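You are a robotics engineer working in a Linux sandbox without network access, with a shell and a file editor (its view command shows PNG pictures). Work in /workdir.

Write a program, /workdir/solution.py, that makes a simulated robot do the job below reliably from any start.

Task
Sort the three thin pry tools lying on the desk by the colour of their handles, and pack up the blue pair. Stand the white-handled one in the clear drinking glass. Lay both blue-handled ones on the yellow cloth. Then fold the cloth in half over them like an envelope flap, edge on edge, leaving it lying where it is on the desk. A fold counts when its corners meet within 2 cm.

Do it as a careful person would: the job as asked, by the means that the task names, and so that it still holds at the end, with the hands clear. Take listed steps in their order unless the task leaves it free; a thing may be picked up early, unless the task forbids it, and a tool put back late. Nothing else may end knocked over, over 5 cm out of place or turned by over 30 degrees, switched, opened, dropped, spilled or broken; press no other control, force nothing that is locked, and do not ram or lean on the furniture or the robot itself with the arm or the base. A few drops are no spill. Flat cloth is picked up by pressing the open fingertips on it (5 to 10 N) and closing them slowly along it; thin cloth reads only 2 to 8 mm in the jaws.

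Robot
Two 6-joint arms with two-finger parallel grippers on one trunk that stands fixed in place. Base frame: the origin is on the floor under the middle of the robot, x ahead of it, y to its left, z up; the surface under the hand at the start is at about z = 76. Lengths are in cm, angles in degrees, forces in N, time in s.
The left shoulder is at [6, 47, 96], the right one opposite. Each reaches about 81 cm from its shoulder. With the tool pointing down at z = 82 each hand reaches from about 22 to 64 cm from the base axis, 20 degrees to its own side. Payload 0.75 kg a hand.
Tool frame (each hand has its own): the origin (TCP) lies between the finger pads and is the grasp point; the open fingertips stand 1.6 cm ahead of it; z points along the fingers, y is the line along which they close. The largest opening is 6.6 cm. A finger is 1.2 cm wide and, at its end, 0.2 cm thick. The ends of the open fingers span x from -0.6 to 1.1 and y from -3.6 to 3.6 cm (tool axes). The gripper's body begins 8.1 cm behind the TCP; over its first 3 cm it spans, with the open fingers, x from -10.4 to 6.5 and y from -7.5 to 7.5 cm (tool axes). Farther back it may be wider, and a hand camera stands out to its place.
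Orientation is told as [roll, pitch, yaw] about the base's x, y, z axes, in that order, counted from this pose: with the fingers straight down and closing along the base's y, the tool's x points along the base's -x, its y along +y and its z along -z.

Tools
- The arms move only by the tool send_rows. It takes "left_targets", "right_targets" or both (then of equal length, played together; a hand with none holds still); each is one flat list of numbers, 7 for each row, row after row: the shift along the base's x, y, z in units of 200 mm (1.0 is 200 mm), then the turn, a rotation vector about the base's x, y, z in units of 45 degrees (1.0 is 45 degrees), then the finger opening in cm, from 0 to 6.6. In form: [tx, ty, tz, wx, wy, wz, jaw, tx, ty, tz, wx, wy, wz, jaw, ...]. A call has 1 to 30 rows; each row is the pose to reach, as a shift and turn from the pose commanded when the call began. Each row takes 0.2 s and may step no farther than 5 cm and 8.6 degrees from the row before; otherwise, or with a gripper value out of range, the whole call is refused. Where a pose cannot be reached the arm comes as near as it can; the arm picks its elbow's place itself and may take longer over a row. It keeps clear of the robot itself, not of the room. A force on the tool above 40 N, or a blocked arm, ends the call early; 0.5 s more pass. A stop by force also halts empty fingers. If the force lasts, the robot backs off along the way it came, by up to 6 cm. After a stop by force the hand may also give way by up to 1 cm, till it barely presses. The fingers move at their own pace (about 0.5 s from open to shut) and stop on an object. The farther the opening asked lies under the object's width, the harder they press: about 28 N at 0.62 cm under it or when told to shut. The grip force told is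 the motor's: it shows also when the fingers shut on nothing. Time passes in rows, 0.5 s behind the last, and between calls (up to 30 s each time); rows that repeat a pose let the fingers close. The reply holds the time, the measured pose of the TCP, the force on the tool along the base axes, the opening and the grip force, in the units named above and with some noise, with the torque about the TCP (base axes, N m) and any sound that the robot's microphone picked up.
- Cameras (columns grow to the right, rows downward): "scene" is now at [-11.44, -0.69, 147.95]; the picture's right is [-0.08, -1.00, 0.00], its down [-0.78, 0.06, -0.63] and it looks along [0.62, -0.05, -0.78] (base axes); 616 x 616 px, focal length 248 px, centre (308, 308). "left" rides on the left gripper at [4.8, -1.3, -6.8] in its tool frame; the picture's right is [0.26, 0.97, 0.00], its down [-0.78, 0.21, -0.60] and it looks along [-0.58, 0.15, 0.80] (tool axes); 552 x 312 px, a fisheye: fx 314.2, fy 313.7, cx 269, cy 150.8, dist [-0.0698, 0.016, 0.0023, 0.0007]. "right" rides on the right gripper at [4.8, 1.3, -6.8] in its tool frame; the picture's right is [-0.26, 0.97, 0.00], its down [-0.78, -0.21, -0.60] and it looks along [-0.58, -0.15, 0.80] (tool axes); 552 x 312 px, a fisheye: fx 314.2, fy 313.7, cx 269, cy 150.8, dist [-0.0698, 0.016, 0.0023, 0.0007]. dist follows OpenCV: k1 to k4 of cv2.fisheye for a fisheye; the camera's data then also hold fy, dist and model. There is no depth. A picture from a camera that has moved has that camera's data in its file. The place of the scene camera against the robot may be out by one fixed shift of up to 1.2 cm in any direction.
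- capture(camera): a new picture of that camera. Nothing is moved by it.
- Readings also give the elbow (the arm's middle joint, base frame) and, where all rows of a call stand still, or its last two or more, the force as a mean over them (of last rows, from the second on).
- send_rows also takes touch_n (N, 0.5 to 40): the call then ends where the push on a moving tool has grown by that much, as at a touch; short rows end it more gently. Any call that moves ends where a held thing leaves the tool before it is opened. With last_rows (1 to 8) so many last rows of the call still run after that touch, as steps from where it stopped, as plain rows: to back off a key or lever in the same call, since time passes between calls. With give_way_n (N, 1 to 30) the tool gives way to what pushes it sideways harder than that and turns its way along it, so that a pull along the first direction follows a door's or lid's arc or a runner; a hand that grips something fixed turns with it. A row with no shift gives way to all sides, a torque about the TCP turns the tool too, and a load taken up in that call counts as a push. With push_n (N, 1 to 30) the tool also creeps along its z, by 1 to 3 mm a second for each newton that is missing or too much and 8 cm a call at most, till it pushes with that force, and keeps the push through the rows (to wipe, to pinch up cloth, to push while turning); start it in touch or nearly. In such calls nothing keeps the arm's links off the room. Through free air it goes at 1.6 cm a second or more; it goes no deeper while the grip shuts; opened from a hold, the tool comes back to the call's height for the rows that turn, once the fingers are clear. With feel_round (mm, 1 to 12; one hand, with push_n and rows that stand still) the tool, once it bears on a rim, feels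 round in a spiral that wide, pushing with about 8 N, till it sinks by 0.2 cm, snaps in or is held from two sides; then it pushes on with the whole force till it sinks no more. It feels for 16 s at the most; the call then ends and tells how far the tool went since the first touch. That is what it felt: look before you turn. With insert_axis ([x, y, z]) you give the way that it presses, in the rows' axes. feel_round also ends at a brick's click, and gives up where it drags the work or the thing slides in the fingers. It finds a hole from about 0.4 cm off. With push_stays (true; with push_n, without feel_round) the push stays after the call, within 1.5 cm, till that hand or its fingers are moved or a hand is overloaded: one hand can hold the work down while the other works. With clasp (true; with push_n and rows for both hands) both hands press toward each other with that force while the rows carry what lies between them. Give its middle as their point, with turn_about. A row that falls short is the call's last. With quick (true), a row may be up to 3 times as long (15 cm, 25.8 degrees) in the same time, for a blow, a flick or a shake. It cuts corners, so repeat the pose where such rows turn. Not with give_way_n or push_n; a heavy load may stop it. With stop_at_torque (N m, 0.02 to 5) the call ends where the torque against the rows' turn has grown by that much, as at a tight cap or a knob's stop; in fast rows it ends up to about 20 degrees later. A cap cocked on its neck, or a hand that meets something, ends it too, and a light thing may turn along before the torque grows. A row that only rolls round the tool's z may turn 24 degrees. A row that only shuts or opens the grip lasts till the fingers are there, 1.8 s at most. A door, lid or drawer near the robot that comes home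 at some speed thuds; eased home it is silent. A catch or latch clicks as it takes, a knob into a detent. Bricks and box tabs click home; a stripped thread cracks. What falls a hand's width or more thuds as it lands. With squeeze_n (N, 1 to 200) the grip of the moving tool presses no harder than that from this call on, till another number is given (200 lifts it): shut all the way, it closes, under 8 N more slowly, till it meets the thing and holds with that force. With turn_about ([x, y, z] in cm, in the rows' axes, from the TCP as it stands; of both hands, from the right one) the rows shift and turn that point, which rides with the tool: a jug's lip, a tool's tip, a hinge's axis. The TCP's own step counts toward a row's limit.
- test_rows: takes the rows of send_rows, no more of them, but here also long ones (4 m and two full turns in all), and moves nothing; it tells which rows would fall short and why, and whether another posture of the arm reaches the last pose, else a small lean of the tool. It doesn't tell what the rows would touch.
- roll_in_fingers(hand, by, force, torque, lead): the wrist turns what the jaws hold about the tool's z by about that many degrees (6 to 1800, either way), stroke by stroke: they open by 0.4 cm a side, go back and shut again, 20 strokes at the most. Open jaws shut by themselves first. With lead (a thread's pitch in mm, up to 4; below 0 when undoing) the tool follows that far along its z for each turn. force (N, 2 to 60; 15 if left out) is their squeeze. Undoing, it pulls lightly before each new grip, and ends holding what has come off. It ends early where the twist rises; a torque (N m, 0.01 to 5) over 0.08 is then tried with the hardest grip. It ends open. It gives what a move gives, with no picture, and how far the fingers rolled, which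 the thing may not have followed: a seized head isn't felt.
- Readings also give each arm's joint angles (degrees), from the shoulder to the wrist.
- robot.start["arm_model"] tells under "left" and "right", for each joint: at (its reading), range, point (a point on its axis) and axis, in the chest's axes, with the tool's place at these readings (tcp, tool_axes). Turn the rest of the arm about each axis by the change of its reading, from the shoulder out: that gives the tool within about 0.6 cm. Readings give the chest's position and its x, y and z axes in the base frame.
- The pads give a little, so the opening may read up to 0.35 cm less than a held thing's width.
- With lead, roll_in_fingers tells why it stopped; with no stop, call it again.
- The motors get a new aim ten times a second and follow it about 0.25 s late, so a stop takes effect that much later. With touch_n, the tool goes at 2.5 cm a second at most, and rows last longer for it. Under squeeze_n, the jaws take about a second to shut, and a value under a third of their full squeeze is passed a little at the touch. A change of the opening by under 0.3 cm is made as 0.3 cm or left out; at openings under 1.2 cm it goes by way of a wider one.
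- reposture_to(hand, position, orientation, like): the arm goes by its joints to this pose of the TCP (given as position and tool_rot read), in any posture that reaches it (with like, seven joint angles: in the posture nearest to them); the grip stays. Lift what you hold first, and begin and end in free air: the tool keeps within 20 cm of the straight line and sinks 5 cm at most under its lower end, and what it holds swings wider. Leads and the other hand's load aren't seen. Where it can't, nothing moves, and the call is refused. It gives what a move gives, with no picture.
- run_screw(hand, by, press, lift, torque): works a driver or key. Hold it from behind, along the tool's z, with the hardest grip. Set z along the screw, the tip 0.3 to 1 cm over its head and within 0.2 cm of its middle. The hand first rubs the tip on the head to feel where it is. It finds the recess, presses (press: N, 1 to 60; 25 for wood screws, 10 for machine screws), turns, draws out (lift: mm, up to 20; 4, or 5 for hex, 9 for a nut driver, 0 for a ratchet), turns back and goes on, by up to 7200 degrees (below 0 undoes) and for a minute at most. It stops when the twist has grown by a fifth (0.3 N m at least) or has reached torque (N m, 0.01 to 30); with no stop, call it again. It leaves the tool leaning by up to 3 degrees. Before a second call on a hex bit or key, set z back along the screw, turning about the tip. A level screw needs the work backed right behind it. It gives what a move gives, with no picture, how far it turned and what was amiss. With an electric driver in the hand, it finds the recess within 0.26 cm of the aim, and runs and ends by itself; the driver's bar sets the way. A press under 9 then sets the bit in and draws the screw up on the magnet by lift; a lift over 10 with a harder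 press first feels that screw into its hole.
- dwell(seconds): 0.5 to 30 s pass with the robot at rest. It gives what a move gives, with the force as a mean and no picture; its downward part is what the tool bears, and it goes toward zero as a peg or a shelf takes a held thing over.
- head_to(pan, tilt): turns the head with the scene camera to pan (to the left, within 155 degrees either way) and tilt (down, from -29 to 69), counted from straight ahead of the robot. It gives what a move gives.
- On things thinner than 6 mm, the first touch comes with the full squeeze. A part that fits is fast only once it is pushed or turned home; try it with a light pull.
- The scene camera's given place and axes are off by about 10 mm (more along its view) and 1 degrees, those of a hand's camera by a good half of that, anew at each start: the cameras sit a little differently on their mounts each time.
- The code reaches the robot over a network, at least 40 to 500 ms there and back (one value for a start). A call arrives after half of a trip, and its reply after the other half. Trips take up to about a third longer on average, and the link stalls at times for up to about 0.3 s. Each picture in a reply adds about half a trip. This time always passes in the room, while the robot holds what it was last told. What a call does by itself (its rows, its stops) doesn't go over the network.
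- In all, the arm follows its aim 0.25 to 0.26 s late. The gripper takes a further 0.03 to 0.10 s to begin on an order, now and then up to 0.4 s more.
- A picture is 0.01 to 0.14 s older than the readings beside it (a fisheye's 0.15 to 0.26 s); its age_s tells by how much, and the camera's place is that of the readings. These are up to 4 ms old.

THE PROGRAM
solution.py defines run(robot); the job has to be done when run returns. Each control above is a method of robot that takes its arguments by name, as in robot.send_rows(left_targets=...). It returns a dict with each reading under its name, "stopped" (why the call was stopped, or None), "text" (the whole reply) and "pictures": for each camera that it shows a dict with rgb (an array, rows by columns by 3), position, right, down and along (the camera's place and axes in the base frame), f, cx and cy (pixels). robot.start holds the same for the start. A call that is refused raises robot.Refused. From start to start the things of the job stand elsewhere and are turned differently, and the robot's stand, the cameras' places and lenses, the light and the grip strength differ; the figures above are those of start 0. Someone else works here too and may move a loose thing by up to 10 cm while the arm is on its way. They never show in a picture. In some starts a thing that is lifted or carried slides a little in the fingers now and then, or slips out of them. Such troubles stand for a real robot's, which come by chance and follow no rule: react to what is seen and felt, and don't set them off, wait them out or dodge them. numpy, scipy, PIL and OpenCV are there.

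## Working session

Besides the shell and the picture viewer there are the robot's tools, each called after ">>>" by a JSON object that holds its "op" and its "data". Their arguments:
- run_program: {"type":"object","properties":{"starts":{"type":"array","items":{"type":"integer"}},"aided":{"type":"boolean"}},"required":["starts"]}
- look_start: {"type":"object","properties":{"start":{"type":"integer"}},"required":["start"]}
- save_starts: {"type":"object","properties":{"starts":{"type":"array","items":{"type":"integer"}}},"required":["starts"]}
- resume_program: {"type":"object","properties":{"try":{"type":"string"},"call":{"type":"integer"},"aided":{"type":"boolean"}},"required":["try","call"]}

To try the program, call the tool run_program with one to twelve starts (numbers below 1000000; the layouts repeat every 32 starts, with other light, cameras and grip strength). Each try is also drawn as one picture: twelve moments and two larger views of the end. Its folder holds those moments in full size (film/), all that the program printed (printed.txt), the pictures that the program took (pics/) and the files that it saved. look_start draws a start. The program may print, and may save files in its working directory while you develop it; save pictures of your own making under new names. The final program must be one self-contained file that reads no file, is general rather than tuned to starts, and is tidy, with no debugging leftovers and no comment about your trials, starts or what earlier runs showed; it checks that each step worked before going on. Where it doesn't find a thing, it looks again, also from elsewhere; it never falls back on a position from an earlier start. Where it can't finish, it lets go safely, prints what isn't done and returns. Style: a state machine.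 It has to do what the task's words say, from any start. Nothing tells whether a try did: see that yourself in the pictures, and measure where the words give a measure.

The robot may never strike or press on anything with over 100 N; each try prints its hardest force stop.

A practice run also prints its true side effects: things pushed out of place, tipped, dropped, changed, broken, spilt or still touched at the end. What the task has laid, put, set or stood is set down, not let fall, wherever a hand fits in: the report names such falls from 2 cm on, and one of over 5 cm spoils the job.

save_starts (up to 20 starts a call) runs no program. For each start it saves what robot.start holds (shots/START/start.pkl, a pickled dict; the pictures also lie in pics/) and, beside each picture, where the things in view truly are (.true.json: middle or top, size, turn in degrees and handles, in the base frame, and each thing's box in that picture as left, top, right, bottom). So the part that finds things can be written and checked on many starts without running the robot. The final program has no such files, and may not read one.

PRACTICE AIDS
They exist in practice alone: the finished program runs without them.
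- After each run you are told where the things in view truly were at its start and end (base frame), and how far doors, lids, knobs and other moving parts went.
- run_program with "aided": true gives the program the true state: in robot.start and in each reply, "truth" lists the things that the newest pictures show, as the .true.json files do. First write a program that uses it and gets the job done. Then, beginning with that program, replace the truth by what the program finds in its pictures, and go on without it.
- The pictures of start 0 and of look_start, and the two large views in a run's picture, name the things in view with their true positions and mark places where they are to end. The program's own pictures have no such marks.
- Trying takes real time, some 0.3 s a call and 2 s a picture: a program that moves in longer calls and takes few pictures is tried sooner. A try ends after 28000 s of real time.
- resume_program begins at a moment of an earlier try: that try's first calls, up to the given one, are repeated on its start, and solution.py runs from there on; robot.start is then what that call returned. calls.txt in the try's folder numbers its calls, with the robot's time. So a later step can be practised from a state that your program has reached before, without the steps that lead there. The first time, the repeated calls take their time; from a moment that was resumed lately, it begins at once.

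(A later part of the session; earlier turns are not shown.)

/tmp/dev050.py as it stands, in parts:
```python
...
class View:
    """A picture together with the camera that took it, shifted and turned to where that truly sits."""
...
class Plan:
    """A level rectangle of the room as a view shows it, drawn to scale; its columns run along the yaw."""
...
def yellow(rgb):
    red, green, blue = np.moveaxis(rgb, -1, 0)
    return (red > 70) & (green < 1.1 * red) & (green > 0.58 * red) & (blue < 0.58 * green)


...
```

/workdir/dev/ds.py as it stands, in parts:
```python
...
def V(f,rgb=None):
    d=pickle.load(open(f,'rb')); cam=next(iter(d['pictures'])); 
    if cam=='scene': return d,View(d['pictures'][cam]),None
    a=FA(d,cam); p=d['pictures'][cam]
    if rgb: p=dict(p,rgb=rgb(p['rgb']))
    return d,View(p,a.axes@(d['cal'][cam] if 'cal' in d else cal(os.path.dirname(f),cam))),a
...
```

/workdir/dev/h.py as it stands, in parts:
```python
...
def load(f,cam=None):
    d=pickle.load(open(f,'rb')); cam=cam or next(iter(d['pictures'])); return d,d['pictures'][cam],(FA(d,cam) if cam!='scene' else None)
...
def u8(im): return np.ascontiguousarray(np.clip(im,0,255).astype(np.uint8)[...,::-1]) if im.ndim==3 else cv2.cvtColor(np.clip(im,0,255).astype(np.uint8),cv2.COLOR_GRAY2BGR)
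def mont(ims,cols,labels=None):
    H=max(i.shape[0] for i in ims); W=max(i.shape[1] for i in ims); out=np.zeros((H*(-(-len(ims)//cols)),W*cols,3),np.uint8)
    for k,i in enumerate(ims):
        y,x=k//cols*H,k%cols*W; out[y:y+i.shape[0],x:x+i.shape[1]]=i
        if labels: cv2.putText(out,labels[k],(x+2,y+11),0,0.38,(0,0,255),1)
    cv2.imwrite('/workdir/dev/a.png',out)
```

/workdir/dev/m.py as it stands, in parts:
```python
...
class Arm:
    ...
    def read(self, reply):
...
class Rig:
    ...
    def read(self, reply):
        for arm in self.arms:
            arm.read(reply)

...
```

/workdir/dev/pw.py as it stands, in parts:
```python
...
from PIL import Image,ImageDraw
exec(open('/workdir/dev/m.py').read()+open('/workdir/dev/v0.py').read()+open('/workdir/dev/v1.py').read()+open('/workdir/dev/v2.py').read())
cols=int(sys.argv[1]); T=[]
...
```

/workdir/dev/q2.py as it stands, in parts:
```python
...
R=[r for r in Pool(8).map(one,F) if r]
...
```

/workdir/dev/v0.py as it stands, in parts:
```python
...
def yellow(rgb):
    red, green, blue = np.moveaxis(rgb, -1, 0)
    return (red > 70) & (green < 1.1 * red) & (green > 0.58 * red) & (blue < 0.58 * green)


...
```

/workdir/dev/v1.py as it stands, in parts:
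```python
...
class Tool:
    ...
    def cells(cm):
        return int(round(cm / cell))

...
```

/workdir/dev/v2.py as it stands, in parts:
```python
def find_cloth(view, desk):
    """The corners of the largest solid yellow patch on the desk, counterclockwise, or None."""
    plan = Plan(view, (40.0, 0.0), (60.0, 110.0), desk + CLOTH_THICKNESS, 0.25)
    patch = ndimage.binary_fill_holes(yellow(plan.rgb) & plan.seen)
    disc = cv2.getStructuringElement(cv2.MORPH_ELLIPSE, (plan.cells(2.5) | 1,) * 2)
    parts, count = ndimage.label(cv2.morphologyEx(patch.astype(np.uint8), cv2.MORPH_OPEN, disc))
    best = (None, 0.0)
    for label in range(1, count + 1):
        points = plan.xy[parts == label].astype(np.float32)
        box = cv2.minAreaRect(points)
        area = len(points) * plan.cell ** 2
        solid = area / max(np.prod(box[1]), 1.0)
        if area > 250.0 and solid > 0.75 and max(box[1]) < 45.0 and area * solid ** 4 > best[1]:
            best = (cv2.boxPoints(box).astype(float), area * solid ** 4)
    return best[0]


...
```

View /workdir/runs/080_start1472/film.png

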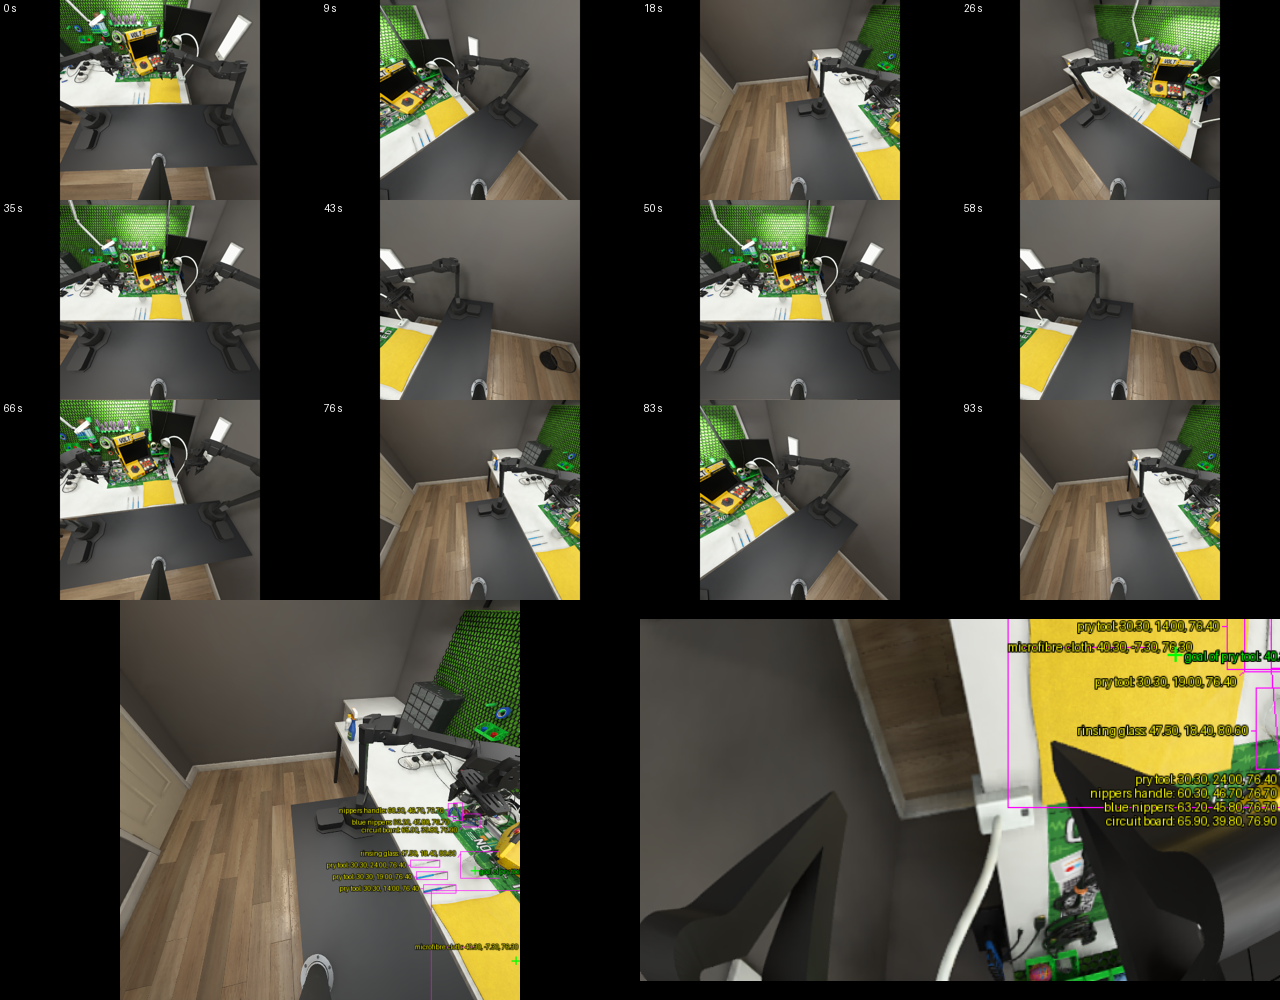

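```bash
cd /workdir; cat > dev/q9.py <<'E'
exec(open('/workdir/dev/ds.py').read().split("if __name__")[0])
ims=[];L=[]
for n in (0,1,2,3):
    f=glob.glob(f'runs/080_start1472/cap_{n:02d}_*')[0]; d,v,a=V(f)
    plan = Plan(v, (40.0, 0.0), (60.0, 110.0), 76.35, 0.25)
    patch = ndimage.binary_fill_holes(yellow(plan.rgb) & plan.seen)
    disc = cv2.getStructuringElement(cv2.MORPH_ELLIPSE, (plan.cells(2.5) | 1,) * 2)
    op=cv2.morphologyEx(patch.astype(np.uint8), cv2.MORPH_OPEN, disc)
    parts, count = ndimage.label(op)
    for label in range(1,count+1):
        points = plan.xy[parts == label].astype(np.float32); box = cv2.minAreaRect(points); area=len(points)*.0625
        if area>100: print(n,area,box)
    print('cloth rgb',np.median(Plan(v,(40,-7),8,76.3,.2).rgb.reshape(-1,3),0),'raw',np.median(Plan(View.__new__(View) if 0 else v,(30,30),3,76.3,.2).rgb.reshape(-1,3),0),d['pictures']['scene']['f'])
    s=np.s_[280:600,100:440]
    ims+= [u8(plan.rgb[s]),u8(op[s]*255.)]
mont(ims,4)
E
python3 dev/q9.py
```

```text
0 111.125 ((68.97134399414062, 13.973674774169922), (6.243001461029053, 19.98065948486328), 31.26373291015625)
0 126.1875 ((94.75, 26.0), (21.5, 10.5), 90.0)
cloth rgb [242.8  242.82 160.2 ] raw [242.93 242.86 283.02] 251.5
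1 394.5 ((32.70834732055664, -6.124253273010254), (31.573701858520508, 14.459364891052246), 88.96775817871094)
1 108.6875 ((69.07293701171875, 14.223325729370117), (6.207608699798584, 19.850784301757812), 30.815706253051758)
1 155.9375 ((94.5, 26.25), (23.0, 11.0), 90.0)
cloth rgb [246.68 252.19 148.12] raw [246.71 252.2  266.56] 251.5
2 106.375 ((68.94965362548828, 14.155226707458496), (6.116590976715088, 19.507469177246094), 30.411081314086914)
2 122.8125 ((94.875, 26.125), (21.75, 10.25), 90.0)
cloth rgb [242.72 241.74 160.4 ] raw [242.66 241.7  284.66] 251.5
3 301.625 ((32.75, -6.75), (32.0, 14.0), 90.0)
3 114.75 ((69.36050415039062, 13.718311309814453), (6.557311058044434, 19.68739891052246), 31.723602294921875)
3 134.875 ((94.875, 26.0), (22.5, 10.25), 90.0)
cloth rgb [241.31 253.46 150.48] raw [241.31 253.52 271.79] 251.5
```

View /workdir/dev/a.png

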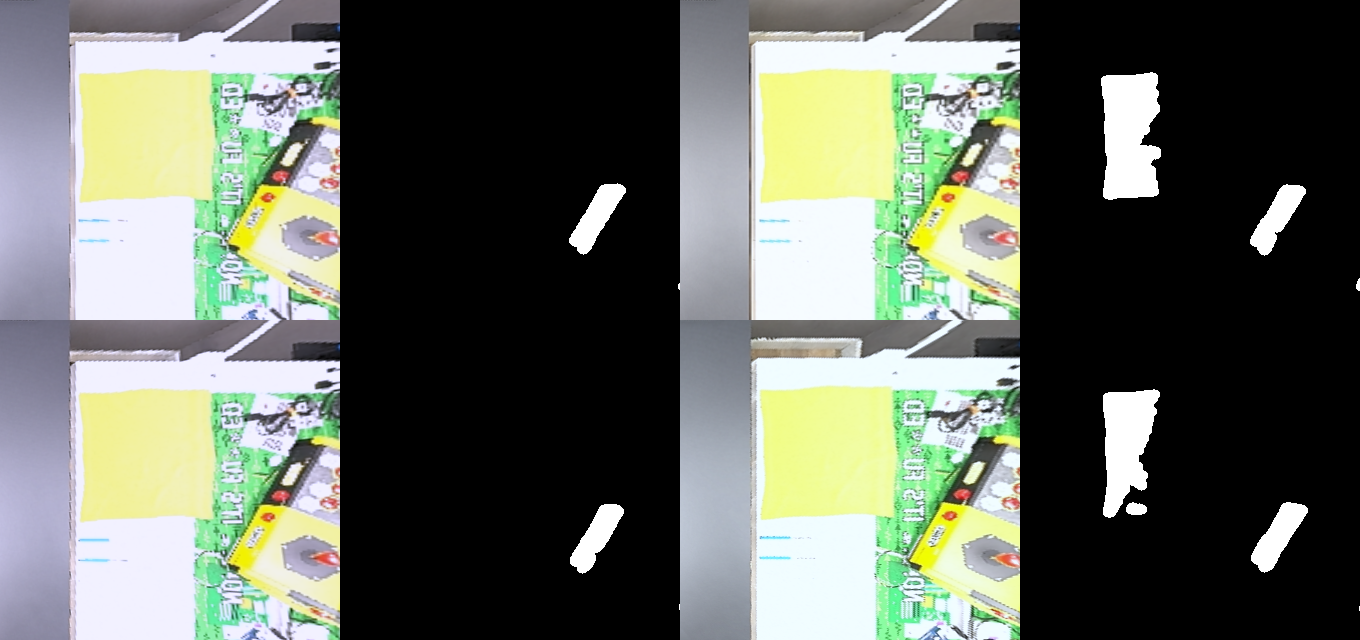

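>>> {"op": "save_starts", "data": {"starts": [3000,3001,3002,3003,3004,3005,3006,3007,3008,3009,3010,3011,3012,3013,3014,3015,3016,3017,3018,3019]}}

```text
shots/3000: start.pkl, pics/000_scene.true.json, pics/000_right.true.json, pics/000_left.true.json
shots/3001: start.pkl, pics/000_scene.true.json, pics/000_right.true.json, pics/000_left.true.json
shots/3002: start.pkl, pics/000_scene.true.json, pics/000_right.true.json, pics/000_left.true.json
shots/3003: start.pkl, pics/000_scene.true.json, pics/000_right.true.json, pics/000_left.true.json
shots/3004: start.pkl, pics/000_scene.true.json, pics/000_right.true.json, pics/000_left.true.json
shots/3005: start.pkl, pics/000_scene.true.json, pics/000_right.true.json, pics/000_left.true.json
shots/3006: start.pkl, pics/000_scene.true.json, pics/000_right.true.json, pics/000_left.true.json
shots/3007: start.pkl, pics/000_scene.true.json, pics/000_right.true.json, pics/000_left.true.json
shots/3008: start.pkl, pics/000_scene.true.json, pics/000_right.true.json, pics/000_left.true.json
shots/3009: start.pkl, pics/000_scene.true.json, pics/000_right.true.json, pics/000_left.true.json
shots/3010: start.pkl, pics/000_scene.true.json, pics/000_right.true.json, pics/000_left.true.json
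shots/3011: start.pkl, pics/000_scene.true.json, pics/000_right.true.json, pics/000_left.true.json
shots/3012: start.pkl, pics/000_scene.true.json, pics/000_right.true.json, pics/000_left.true.json
shots/3013: start.pkl, pics/000_scene.true.json, pics/000_right.true.json, pics/000_left.true.json
shots/3014: start.pkl, pics/000_scene.true.json, pics/000_right.true.json, pics/000_left.true.json
shots/3015: start.pkl, pics/000_scene.true.json, pics/000_right.true.json, pics/000_left.true.json
shots/3016: start.pkl, pics/000_scene.true.json, pics/000_right.true.json, pics/000_left.true.json
shots/3017: start.pkl, pics/000_scene.true.json, pics/000_right.true.json, pics/000_left.true.json
shots/3018: start.pkl, pics/000_scene.true.json, pics/000_right.true.json, pics/000_left.true.json
shots/3019: start.pkl, pics/000_scene.true.json, pics/000_right.true.json, pics/000_left.true.json
```

```bash
cd /workdir; ls shots | wc -l; cat > dev/q10.py <<'E'
exec(open('/workdir/dev/ds.py').read().split("if __name__")[0])
from PIL import Image
import multiprocessing as mp
def pic(f):
    j=json.load(open(f[:-4]+'.json')); j['rgb']=np.array(Image.open(f).convert('RGB')); return j
def start(f): return int(f.split('/')[1].split('start')[-1])
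def one(f):
    j=pic(f); st=start(f); v=View(j); c=(44.5,-61.9) if st%32 in(11,18) else (40.,-9.)
    P=Plan(v,c,7.,76.3,.25); v.rgb=j['rgb'].astype(np.float32); R=Plan(v,c,7.,76.3,.25)
    m=P.seen&(R.rgb[...,0]>R.rgb[...,2]+40)&(R.rgb[...,0]>120)
    if m.mean()<0.3: return None
    return st,f,np.median(R.rgb[m],0),np.median(P.rgb[m],0),np.percentile(P.rgb[m][:,2]/P.rgb[m][:,1],90)
if __name__=='__main__':
    fs={}
    for f in sorted(glob.glob('shots/*/pics/000_scene.png')+glob.glob('runs/*/pics/000_scene.png')+glob.glob('runs/*/pics/00[345]_scene.png')): fs[start(f),f[-13:]]=f
    with mp.Pool(8) as p: R=[r for r in p.map(one,list(fs.values())) if r]
    R.sort(key=lambda r:-r[4]); print(len(R),len({r[0] for r in R}),np.percentile([r[4] for r in R],[0,25,50,75,90,95,99,100]))
    seen=set()
    for r in R:
        if r[0] not in seen and len(seen)<14: seen.add(r[0]); print(r[1],r[2],r[3].round(),round(r[4],2))
E
python3 dev/q10.py
```

```text
80
493 254 [0.28 0.31 0.32 0.38 0.4  0.41 0.45 0.7 ]
runs/080_start1472/pics/003_scene.png [254.85 254.88 144.  ] [243. 243. 160.] 0.7
runs/041_start178/pics/000_scene.png [254.67 240.9  102.81] [235. 237. 114.] 0.52
runs/042_start50/pics/000_scene.png [230.34 206.81  90.75] [228. 205.  93.] 0.48
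shots/203/pics/000_scene.png [244.47 207.43  83.89] [236. 208.  87.] 0.45
runs/041_start43/pics/000_scene.png [242.59 206.21  71.75] [237. 205.  74.] 0.44
runs/041_start114/pics/000_scene.png [238.73 214.97  88.78] [237. 213.  90.] 0.44
runs/066_start1042/pics/000_scene.png [249.31 222.36  90.33] [249. 220.  91.] 0.44
runs/060_start498/pics/000_scene.png [246.89 217.12  87.38] [248. 216.  88.] 0.44
shots/747/pics/000_scene.png [251.39 224.25  93.29] [253. 223.  93.] 0.43
runs/066_start1106/pics/004_scene.png [252.63 219.75  89.56] [253. 220.  90.] 0.43
runs/080_start1490/pics/000_scene.png [254.67 222.68  87.09] [251. 220.  90.] 0.43
runs/060_start562/pics/000_scene.png [252.81 209.15  77.19] [240. 207.  82.] 0.43
runs/074_start1330/pics/000_scene.png [252.75 224.16  85.51] [252. 223.  86.] 0.42
runs/065_start523/pics/000_scene.png [235.81 209.83  81.15] [237. 208.  82.] 0.42
```

```bash
cd /workdir; python3 - <<'E'
s=open('dev/v0.py').read()
old='''    return (red > 70) & (green < 1.1 * red) & (green > 0.58 * red) & (blue < 0.58 * green)
'''
new='''    palest = np.interp(green, (224.0, 236.0), (0.58, 0.77))     # glare washes it out
    return (red > 70) & (green < 1.1 * red) & (green > 0.58 * red) & (blue < palest * green)
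'''
assert old in s
open('dev/v0.py','w').write(s.replace(old,new))
E
cat > dev/q11.py <<'E'
exec(open('/workdir/dev/q10.py').read().split("if __name__")[0])
new=yellow
def old(rgb):
    red, green, blue = np.moveaxis(rgb, -1, 0)
    return (red > 70) & (green < 1.1 * red) & (green > 0.58 * red) & (blue < 0.58 * green)
def two(f):
    global yellow
    v=View(pic(f)); out=[]
    for yellow in (old,new):
        c=find_cloth(v,76.); out.append(None if c is None else np.r_[c.mean(0),sorted(np.linalg.norm(np.diff(c[:3],axis=0),axis=1))])
    return f,out
def hand(f):
    v=View(pic(f)); a,b=old(v.rgb),new(v.rgb); d=ndimage.binary_opening(b&~a,iterations=2)
    return d.sum(),f
fs=glob.glob('runs/0[4-8]*/pics/*_scene.png'); hs=glob.glob('runs/0[4-8]*/pics/*_left.png')+glob.glob('runs/0[4-8]*/pics/*_right.png')
with mp.Pool(8) as p: R=p.map(two,fs); H=p.map(hand,hs,50)
D=[(np.abs(o[0]-o[1]).max(),f,o) for f,o in R if o[0] is not None and o[1] is not None]; D.sort(key=lambda d:-d[0])
print(len(R),np.percentile([d[0] for d in D],[50,90,99])); 
for d in [d for d in D if '1472' not in d[1]][:5]: print(d)
for f,o in R:
    if (o[0] is None)!=(o[1] is None) and '1472' not in f or '1472/pics/00' in f: print(f,o)
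H.sort(reverse=True); print(len(H),H[:8])
E
time python3 dev/q11.py
```

```text
Traceback (most recent call last):
  File "/workdir/dev/q11.py", line 1, in <module>
    exec(open('/workdir/dev/q10.py').read().split("if __name__")[0])
    ~~~~^^^^^^^^^^^^^^^^^^^^^^^^^^^^^^^^^^^^^^^^^^^^^^^^^^^^^^^^^^^^
  File "<string>", line 1
    exec(open('/workdir/dev/ds.py').read().split("
                                                 ^
SyntaxError: unterminated string literal (detected at line 1)

real	0m0.024s
user	0m0.020s
sys	0m0.004s
```

```bash
cd /workdir; sed -i '1s/.*/exec(open("\/workdir\/dev\/q10.py").read().split("\\nif __name__")[0])/' dev/q11.py; time python3 dev/q11.py
```

```text
2388 [0.   0.   0.52]
(np.float64(52.033459186553955), 'runs/045_start277/pics/486_scene.png', [array([31.61, -4.63, 16.89, 33.45]), array([83.64, 22.94, 22.64, 41.76])])
(np.float64(1.0453056059205679), 'runs/074_start1170/pics/006_scene.png', [array([ 47.38, -65.38,  33.94,  35.71]), array([ 46.78, -65.28,  33.31,  36.75])])
(np.float64(0.9358498357966596), 'runs/047_start363/pics/213_scene.png', [array([ 45.97, -64.2 ,  32.65,  35.79]), array([ 46.63, -64.13,  33.59,  35.  ])])
(np.float64(0.9098652415041713), 'runs/041_start11/pics/255_scene.png', [array([ 44.37, -62.08,  31.36,  34.35]), array([ 44.94, -62.12,  32.27,  33.51])])
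(np.float64(0.9002020359039307), 'runs/045_start213/pics/345_scene.png', [array([83.89, 17.57, 23.04, 39.5 ]), array([84.24, 18.47, 22.81, 40.07])])
runs/080_start1472/pics/009_scene.png [None, array([42. , -7. , 33. , 33.5])]
runs/080_start1472/pics/000_scene.png [None, array([41.68, -6.32, 32.86, 33.17])]
runs/080_start1472/pics/007_scene.png [None, array([41.56, -6.32, 32.39, 32.9 ])]
runs/080_start1472/pics/005_scene.png [array([32.71, -6.12, 14.46, 31.57]), array([41.75, -6.37, 32.77, 33.53])]
runs/080_start1472/pics/003_scene.png [None, array([41.68, -6.2 , 32.62, 33.16])]
runs/045_start21/pics/363_scene.png [None, array([83.12, 20.86, 22.26, 42.93])]
9453 [(np.int64(12182), 'runs/066_start1042/pics/000_right.png'), (np.int64(10998), 'runs/042_start50/pics/271_right.png'), (np.int64(9733), 'runs/052_start597/pics/309_right.png'), (np.int64(9729), 'runs/050_start597/pics/305_right.png'), (np.int64(7862), 'runs/065_start901/pics/261_left.png'), (np.int64(7861), 'runs/066_start1042/pics/009_right.png'), (np.int64(7418), 'runs/043_start309/pics/007_right.png'), (np.int64(7295), 'runs/052_start629/pics/336_left.png')]
real	4m50.932s
user	8m55.693s
sys	0m36.482s
```

```bash
cd /workdir; cat > dev/q12.py <<'E'
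exec(open("/workdir/dev/q10.py").read().split("\nif __name__")[0])
def old(rgb):
    red, green, blue = np.moveaxis(rgb, -1, 0)
    return (red > 70) & (green < 1.1 * red) & (green > 0.58 * red) & (blue < 0.58 * green)
fs=['runs/066_start1042/pics/000_right.png','runs/042_start50/pics/271_right.png','runs/052_start597/pics/309_right.png','runs/065_start901/pics/261_left.png','runs/043_start309/pics/007_right.png','runs/052_start629/pics/336_left.png']
ims=[]
for f in fs:
    v=View(pic(f)); d=yellow(v.rgb)&~old(v.rgb); im=u8(v.rgb); cs,_=cv2.findContours(ndimage.binary_opening(d).astype(np.uint8),cv2.RETR_LIST,cv2.CHAIN_APPROX_NONE); cv2.drawContours(im,cs,-1,(255,0,255),1); ims.append(im); print(np.median(v.rgb[d],0))
mont(ims,3,[f[5:] for f in fs])
E
python3 dev/q12.py
```

```text
[255. 255. 161.]
[253.67 246.68 156.03]
[255.   248.9  169.14]
[249.88 236.57 157.15]
[274.54 243.24 148.81]
[253.62 237.73 156.34]
```

View /workdir/dev/a.png

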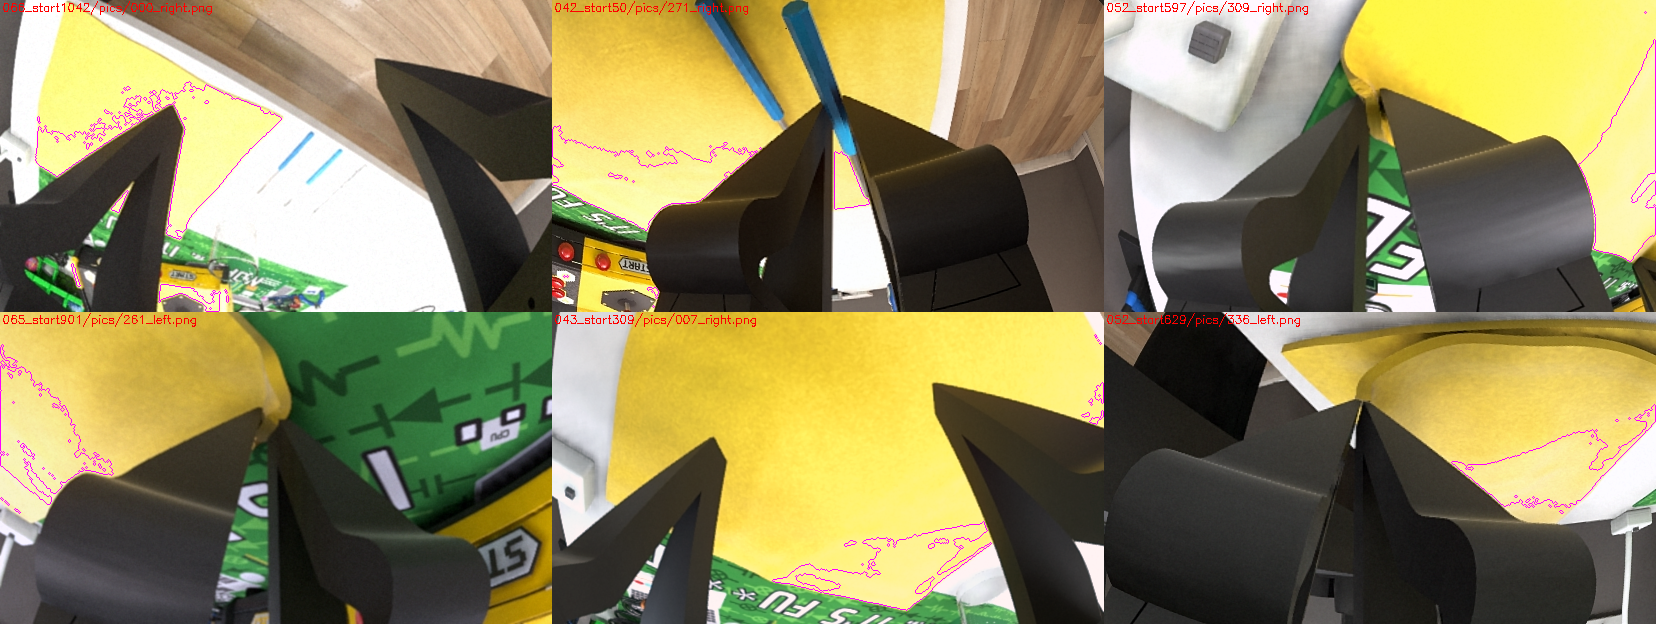

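```bash
cd /workdir; python3 - <<'E'
s=open('dev/v2.py').read()
s=s.replace('''"""The corners of the largest solid yellow patch on the desk, counterclockwise, or None."""''','''"""The corners of the largest solid yellow patch within reach on the desk, counterclockwise, or None."""''')
old="if area > 250.0 and solid > 0.75 and max(box[1]) < 45.0 and area * solid ** 4 > best[1]:"
new="if area > 250.0 and solid > 0.75 and max(box[1]) < 45.0 and box[0][0] < 65.0 and area * solid ** 4 > best[1]:"
assert old in s
open('dev/v2.py','w').write(s.replace(old,new))
E
bash dev/final.sh; cp solution.py dev/solution_081.py
```

```text
unused ['_', '__init__']
undefined ['trouble']
1314 lines
```

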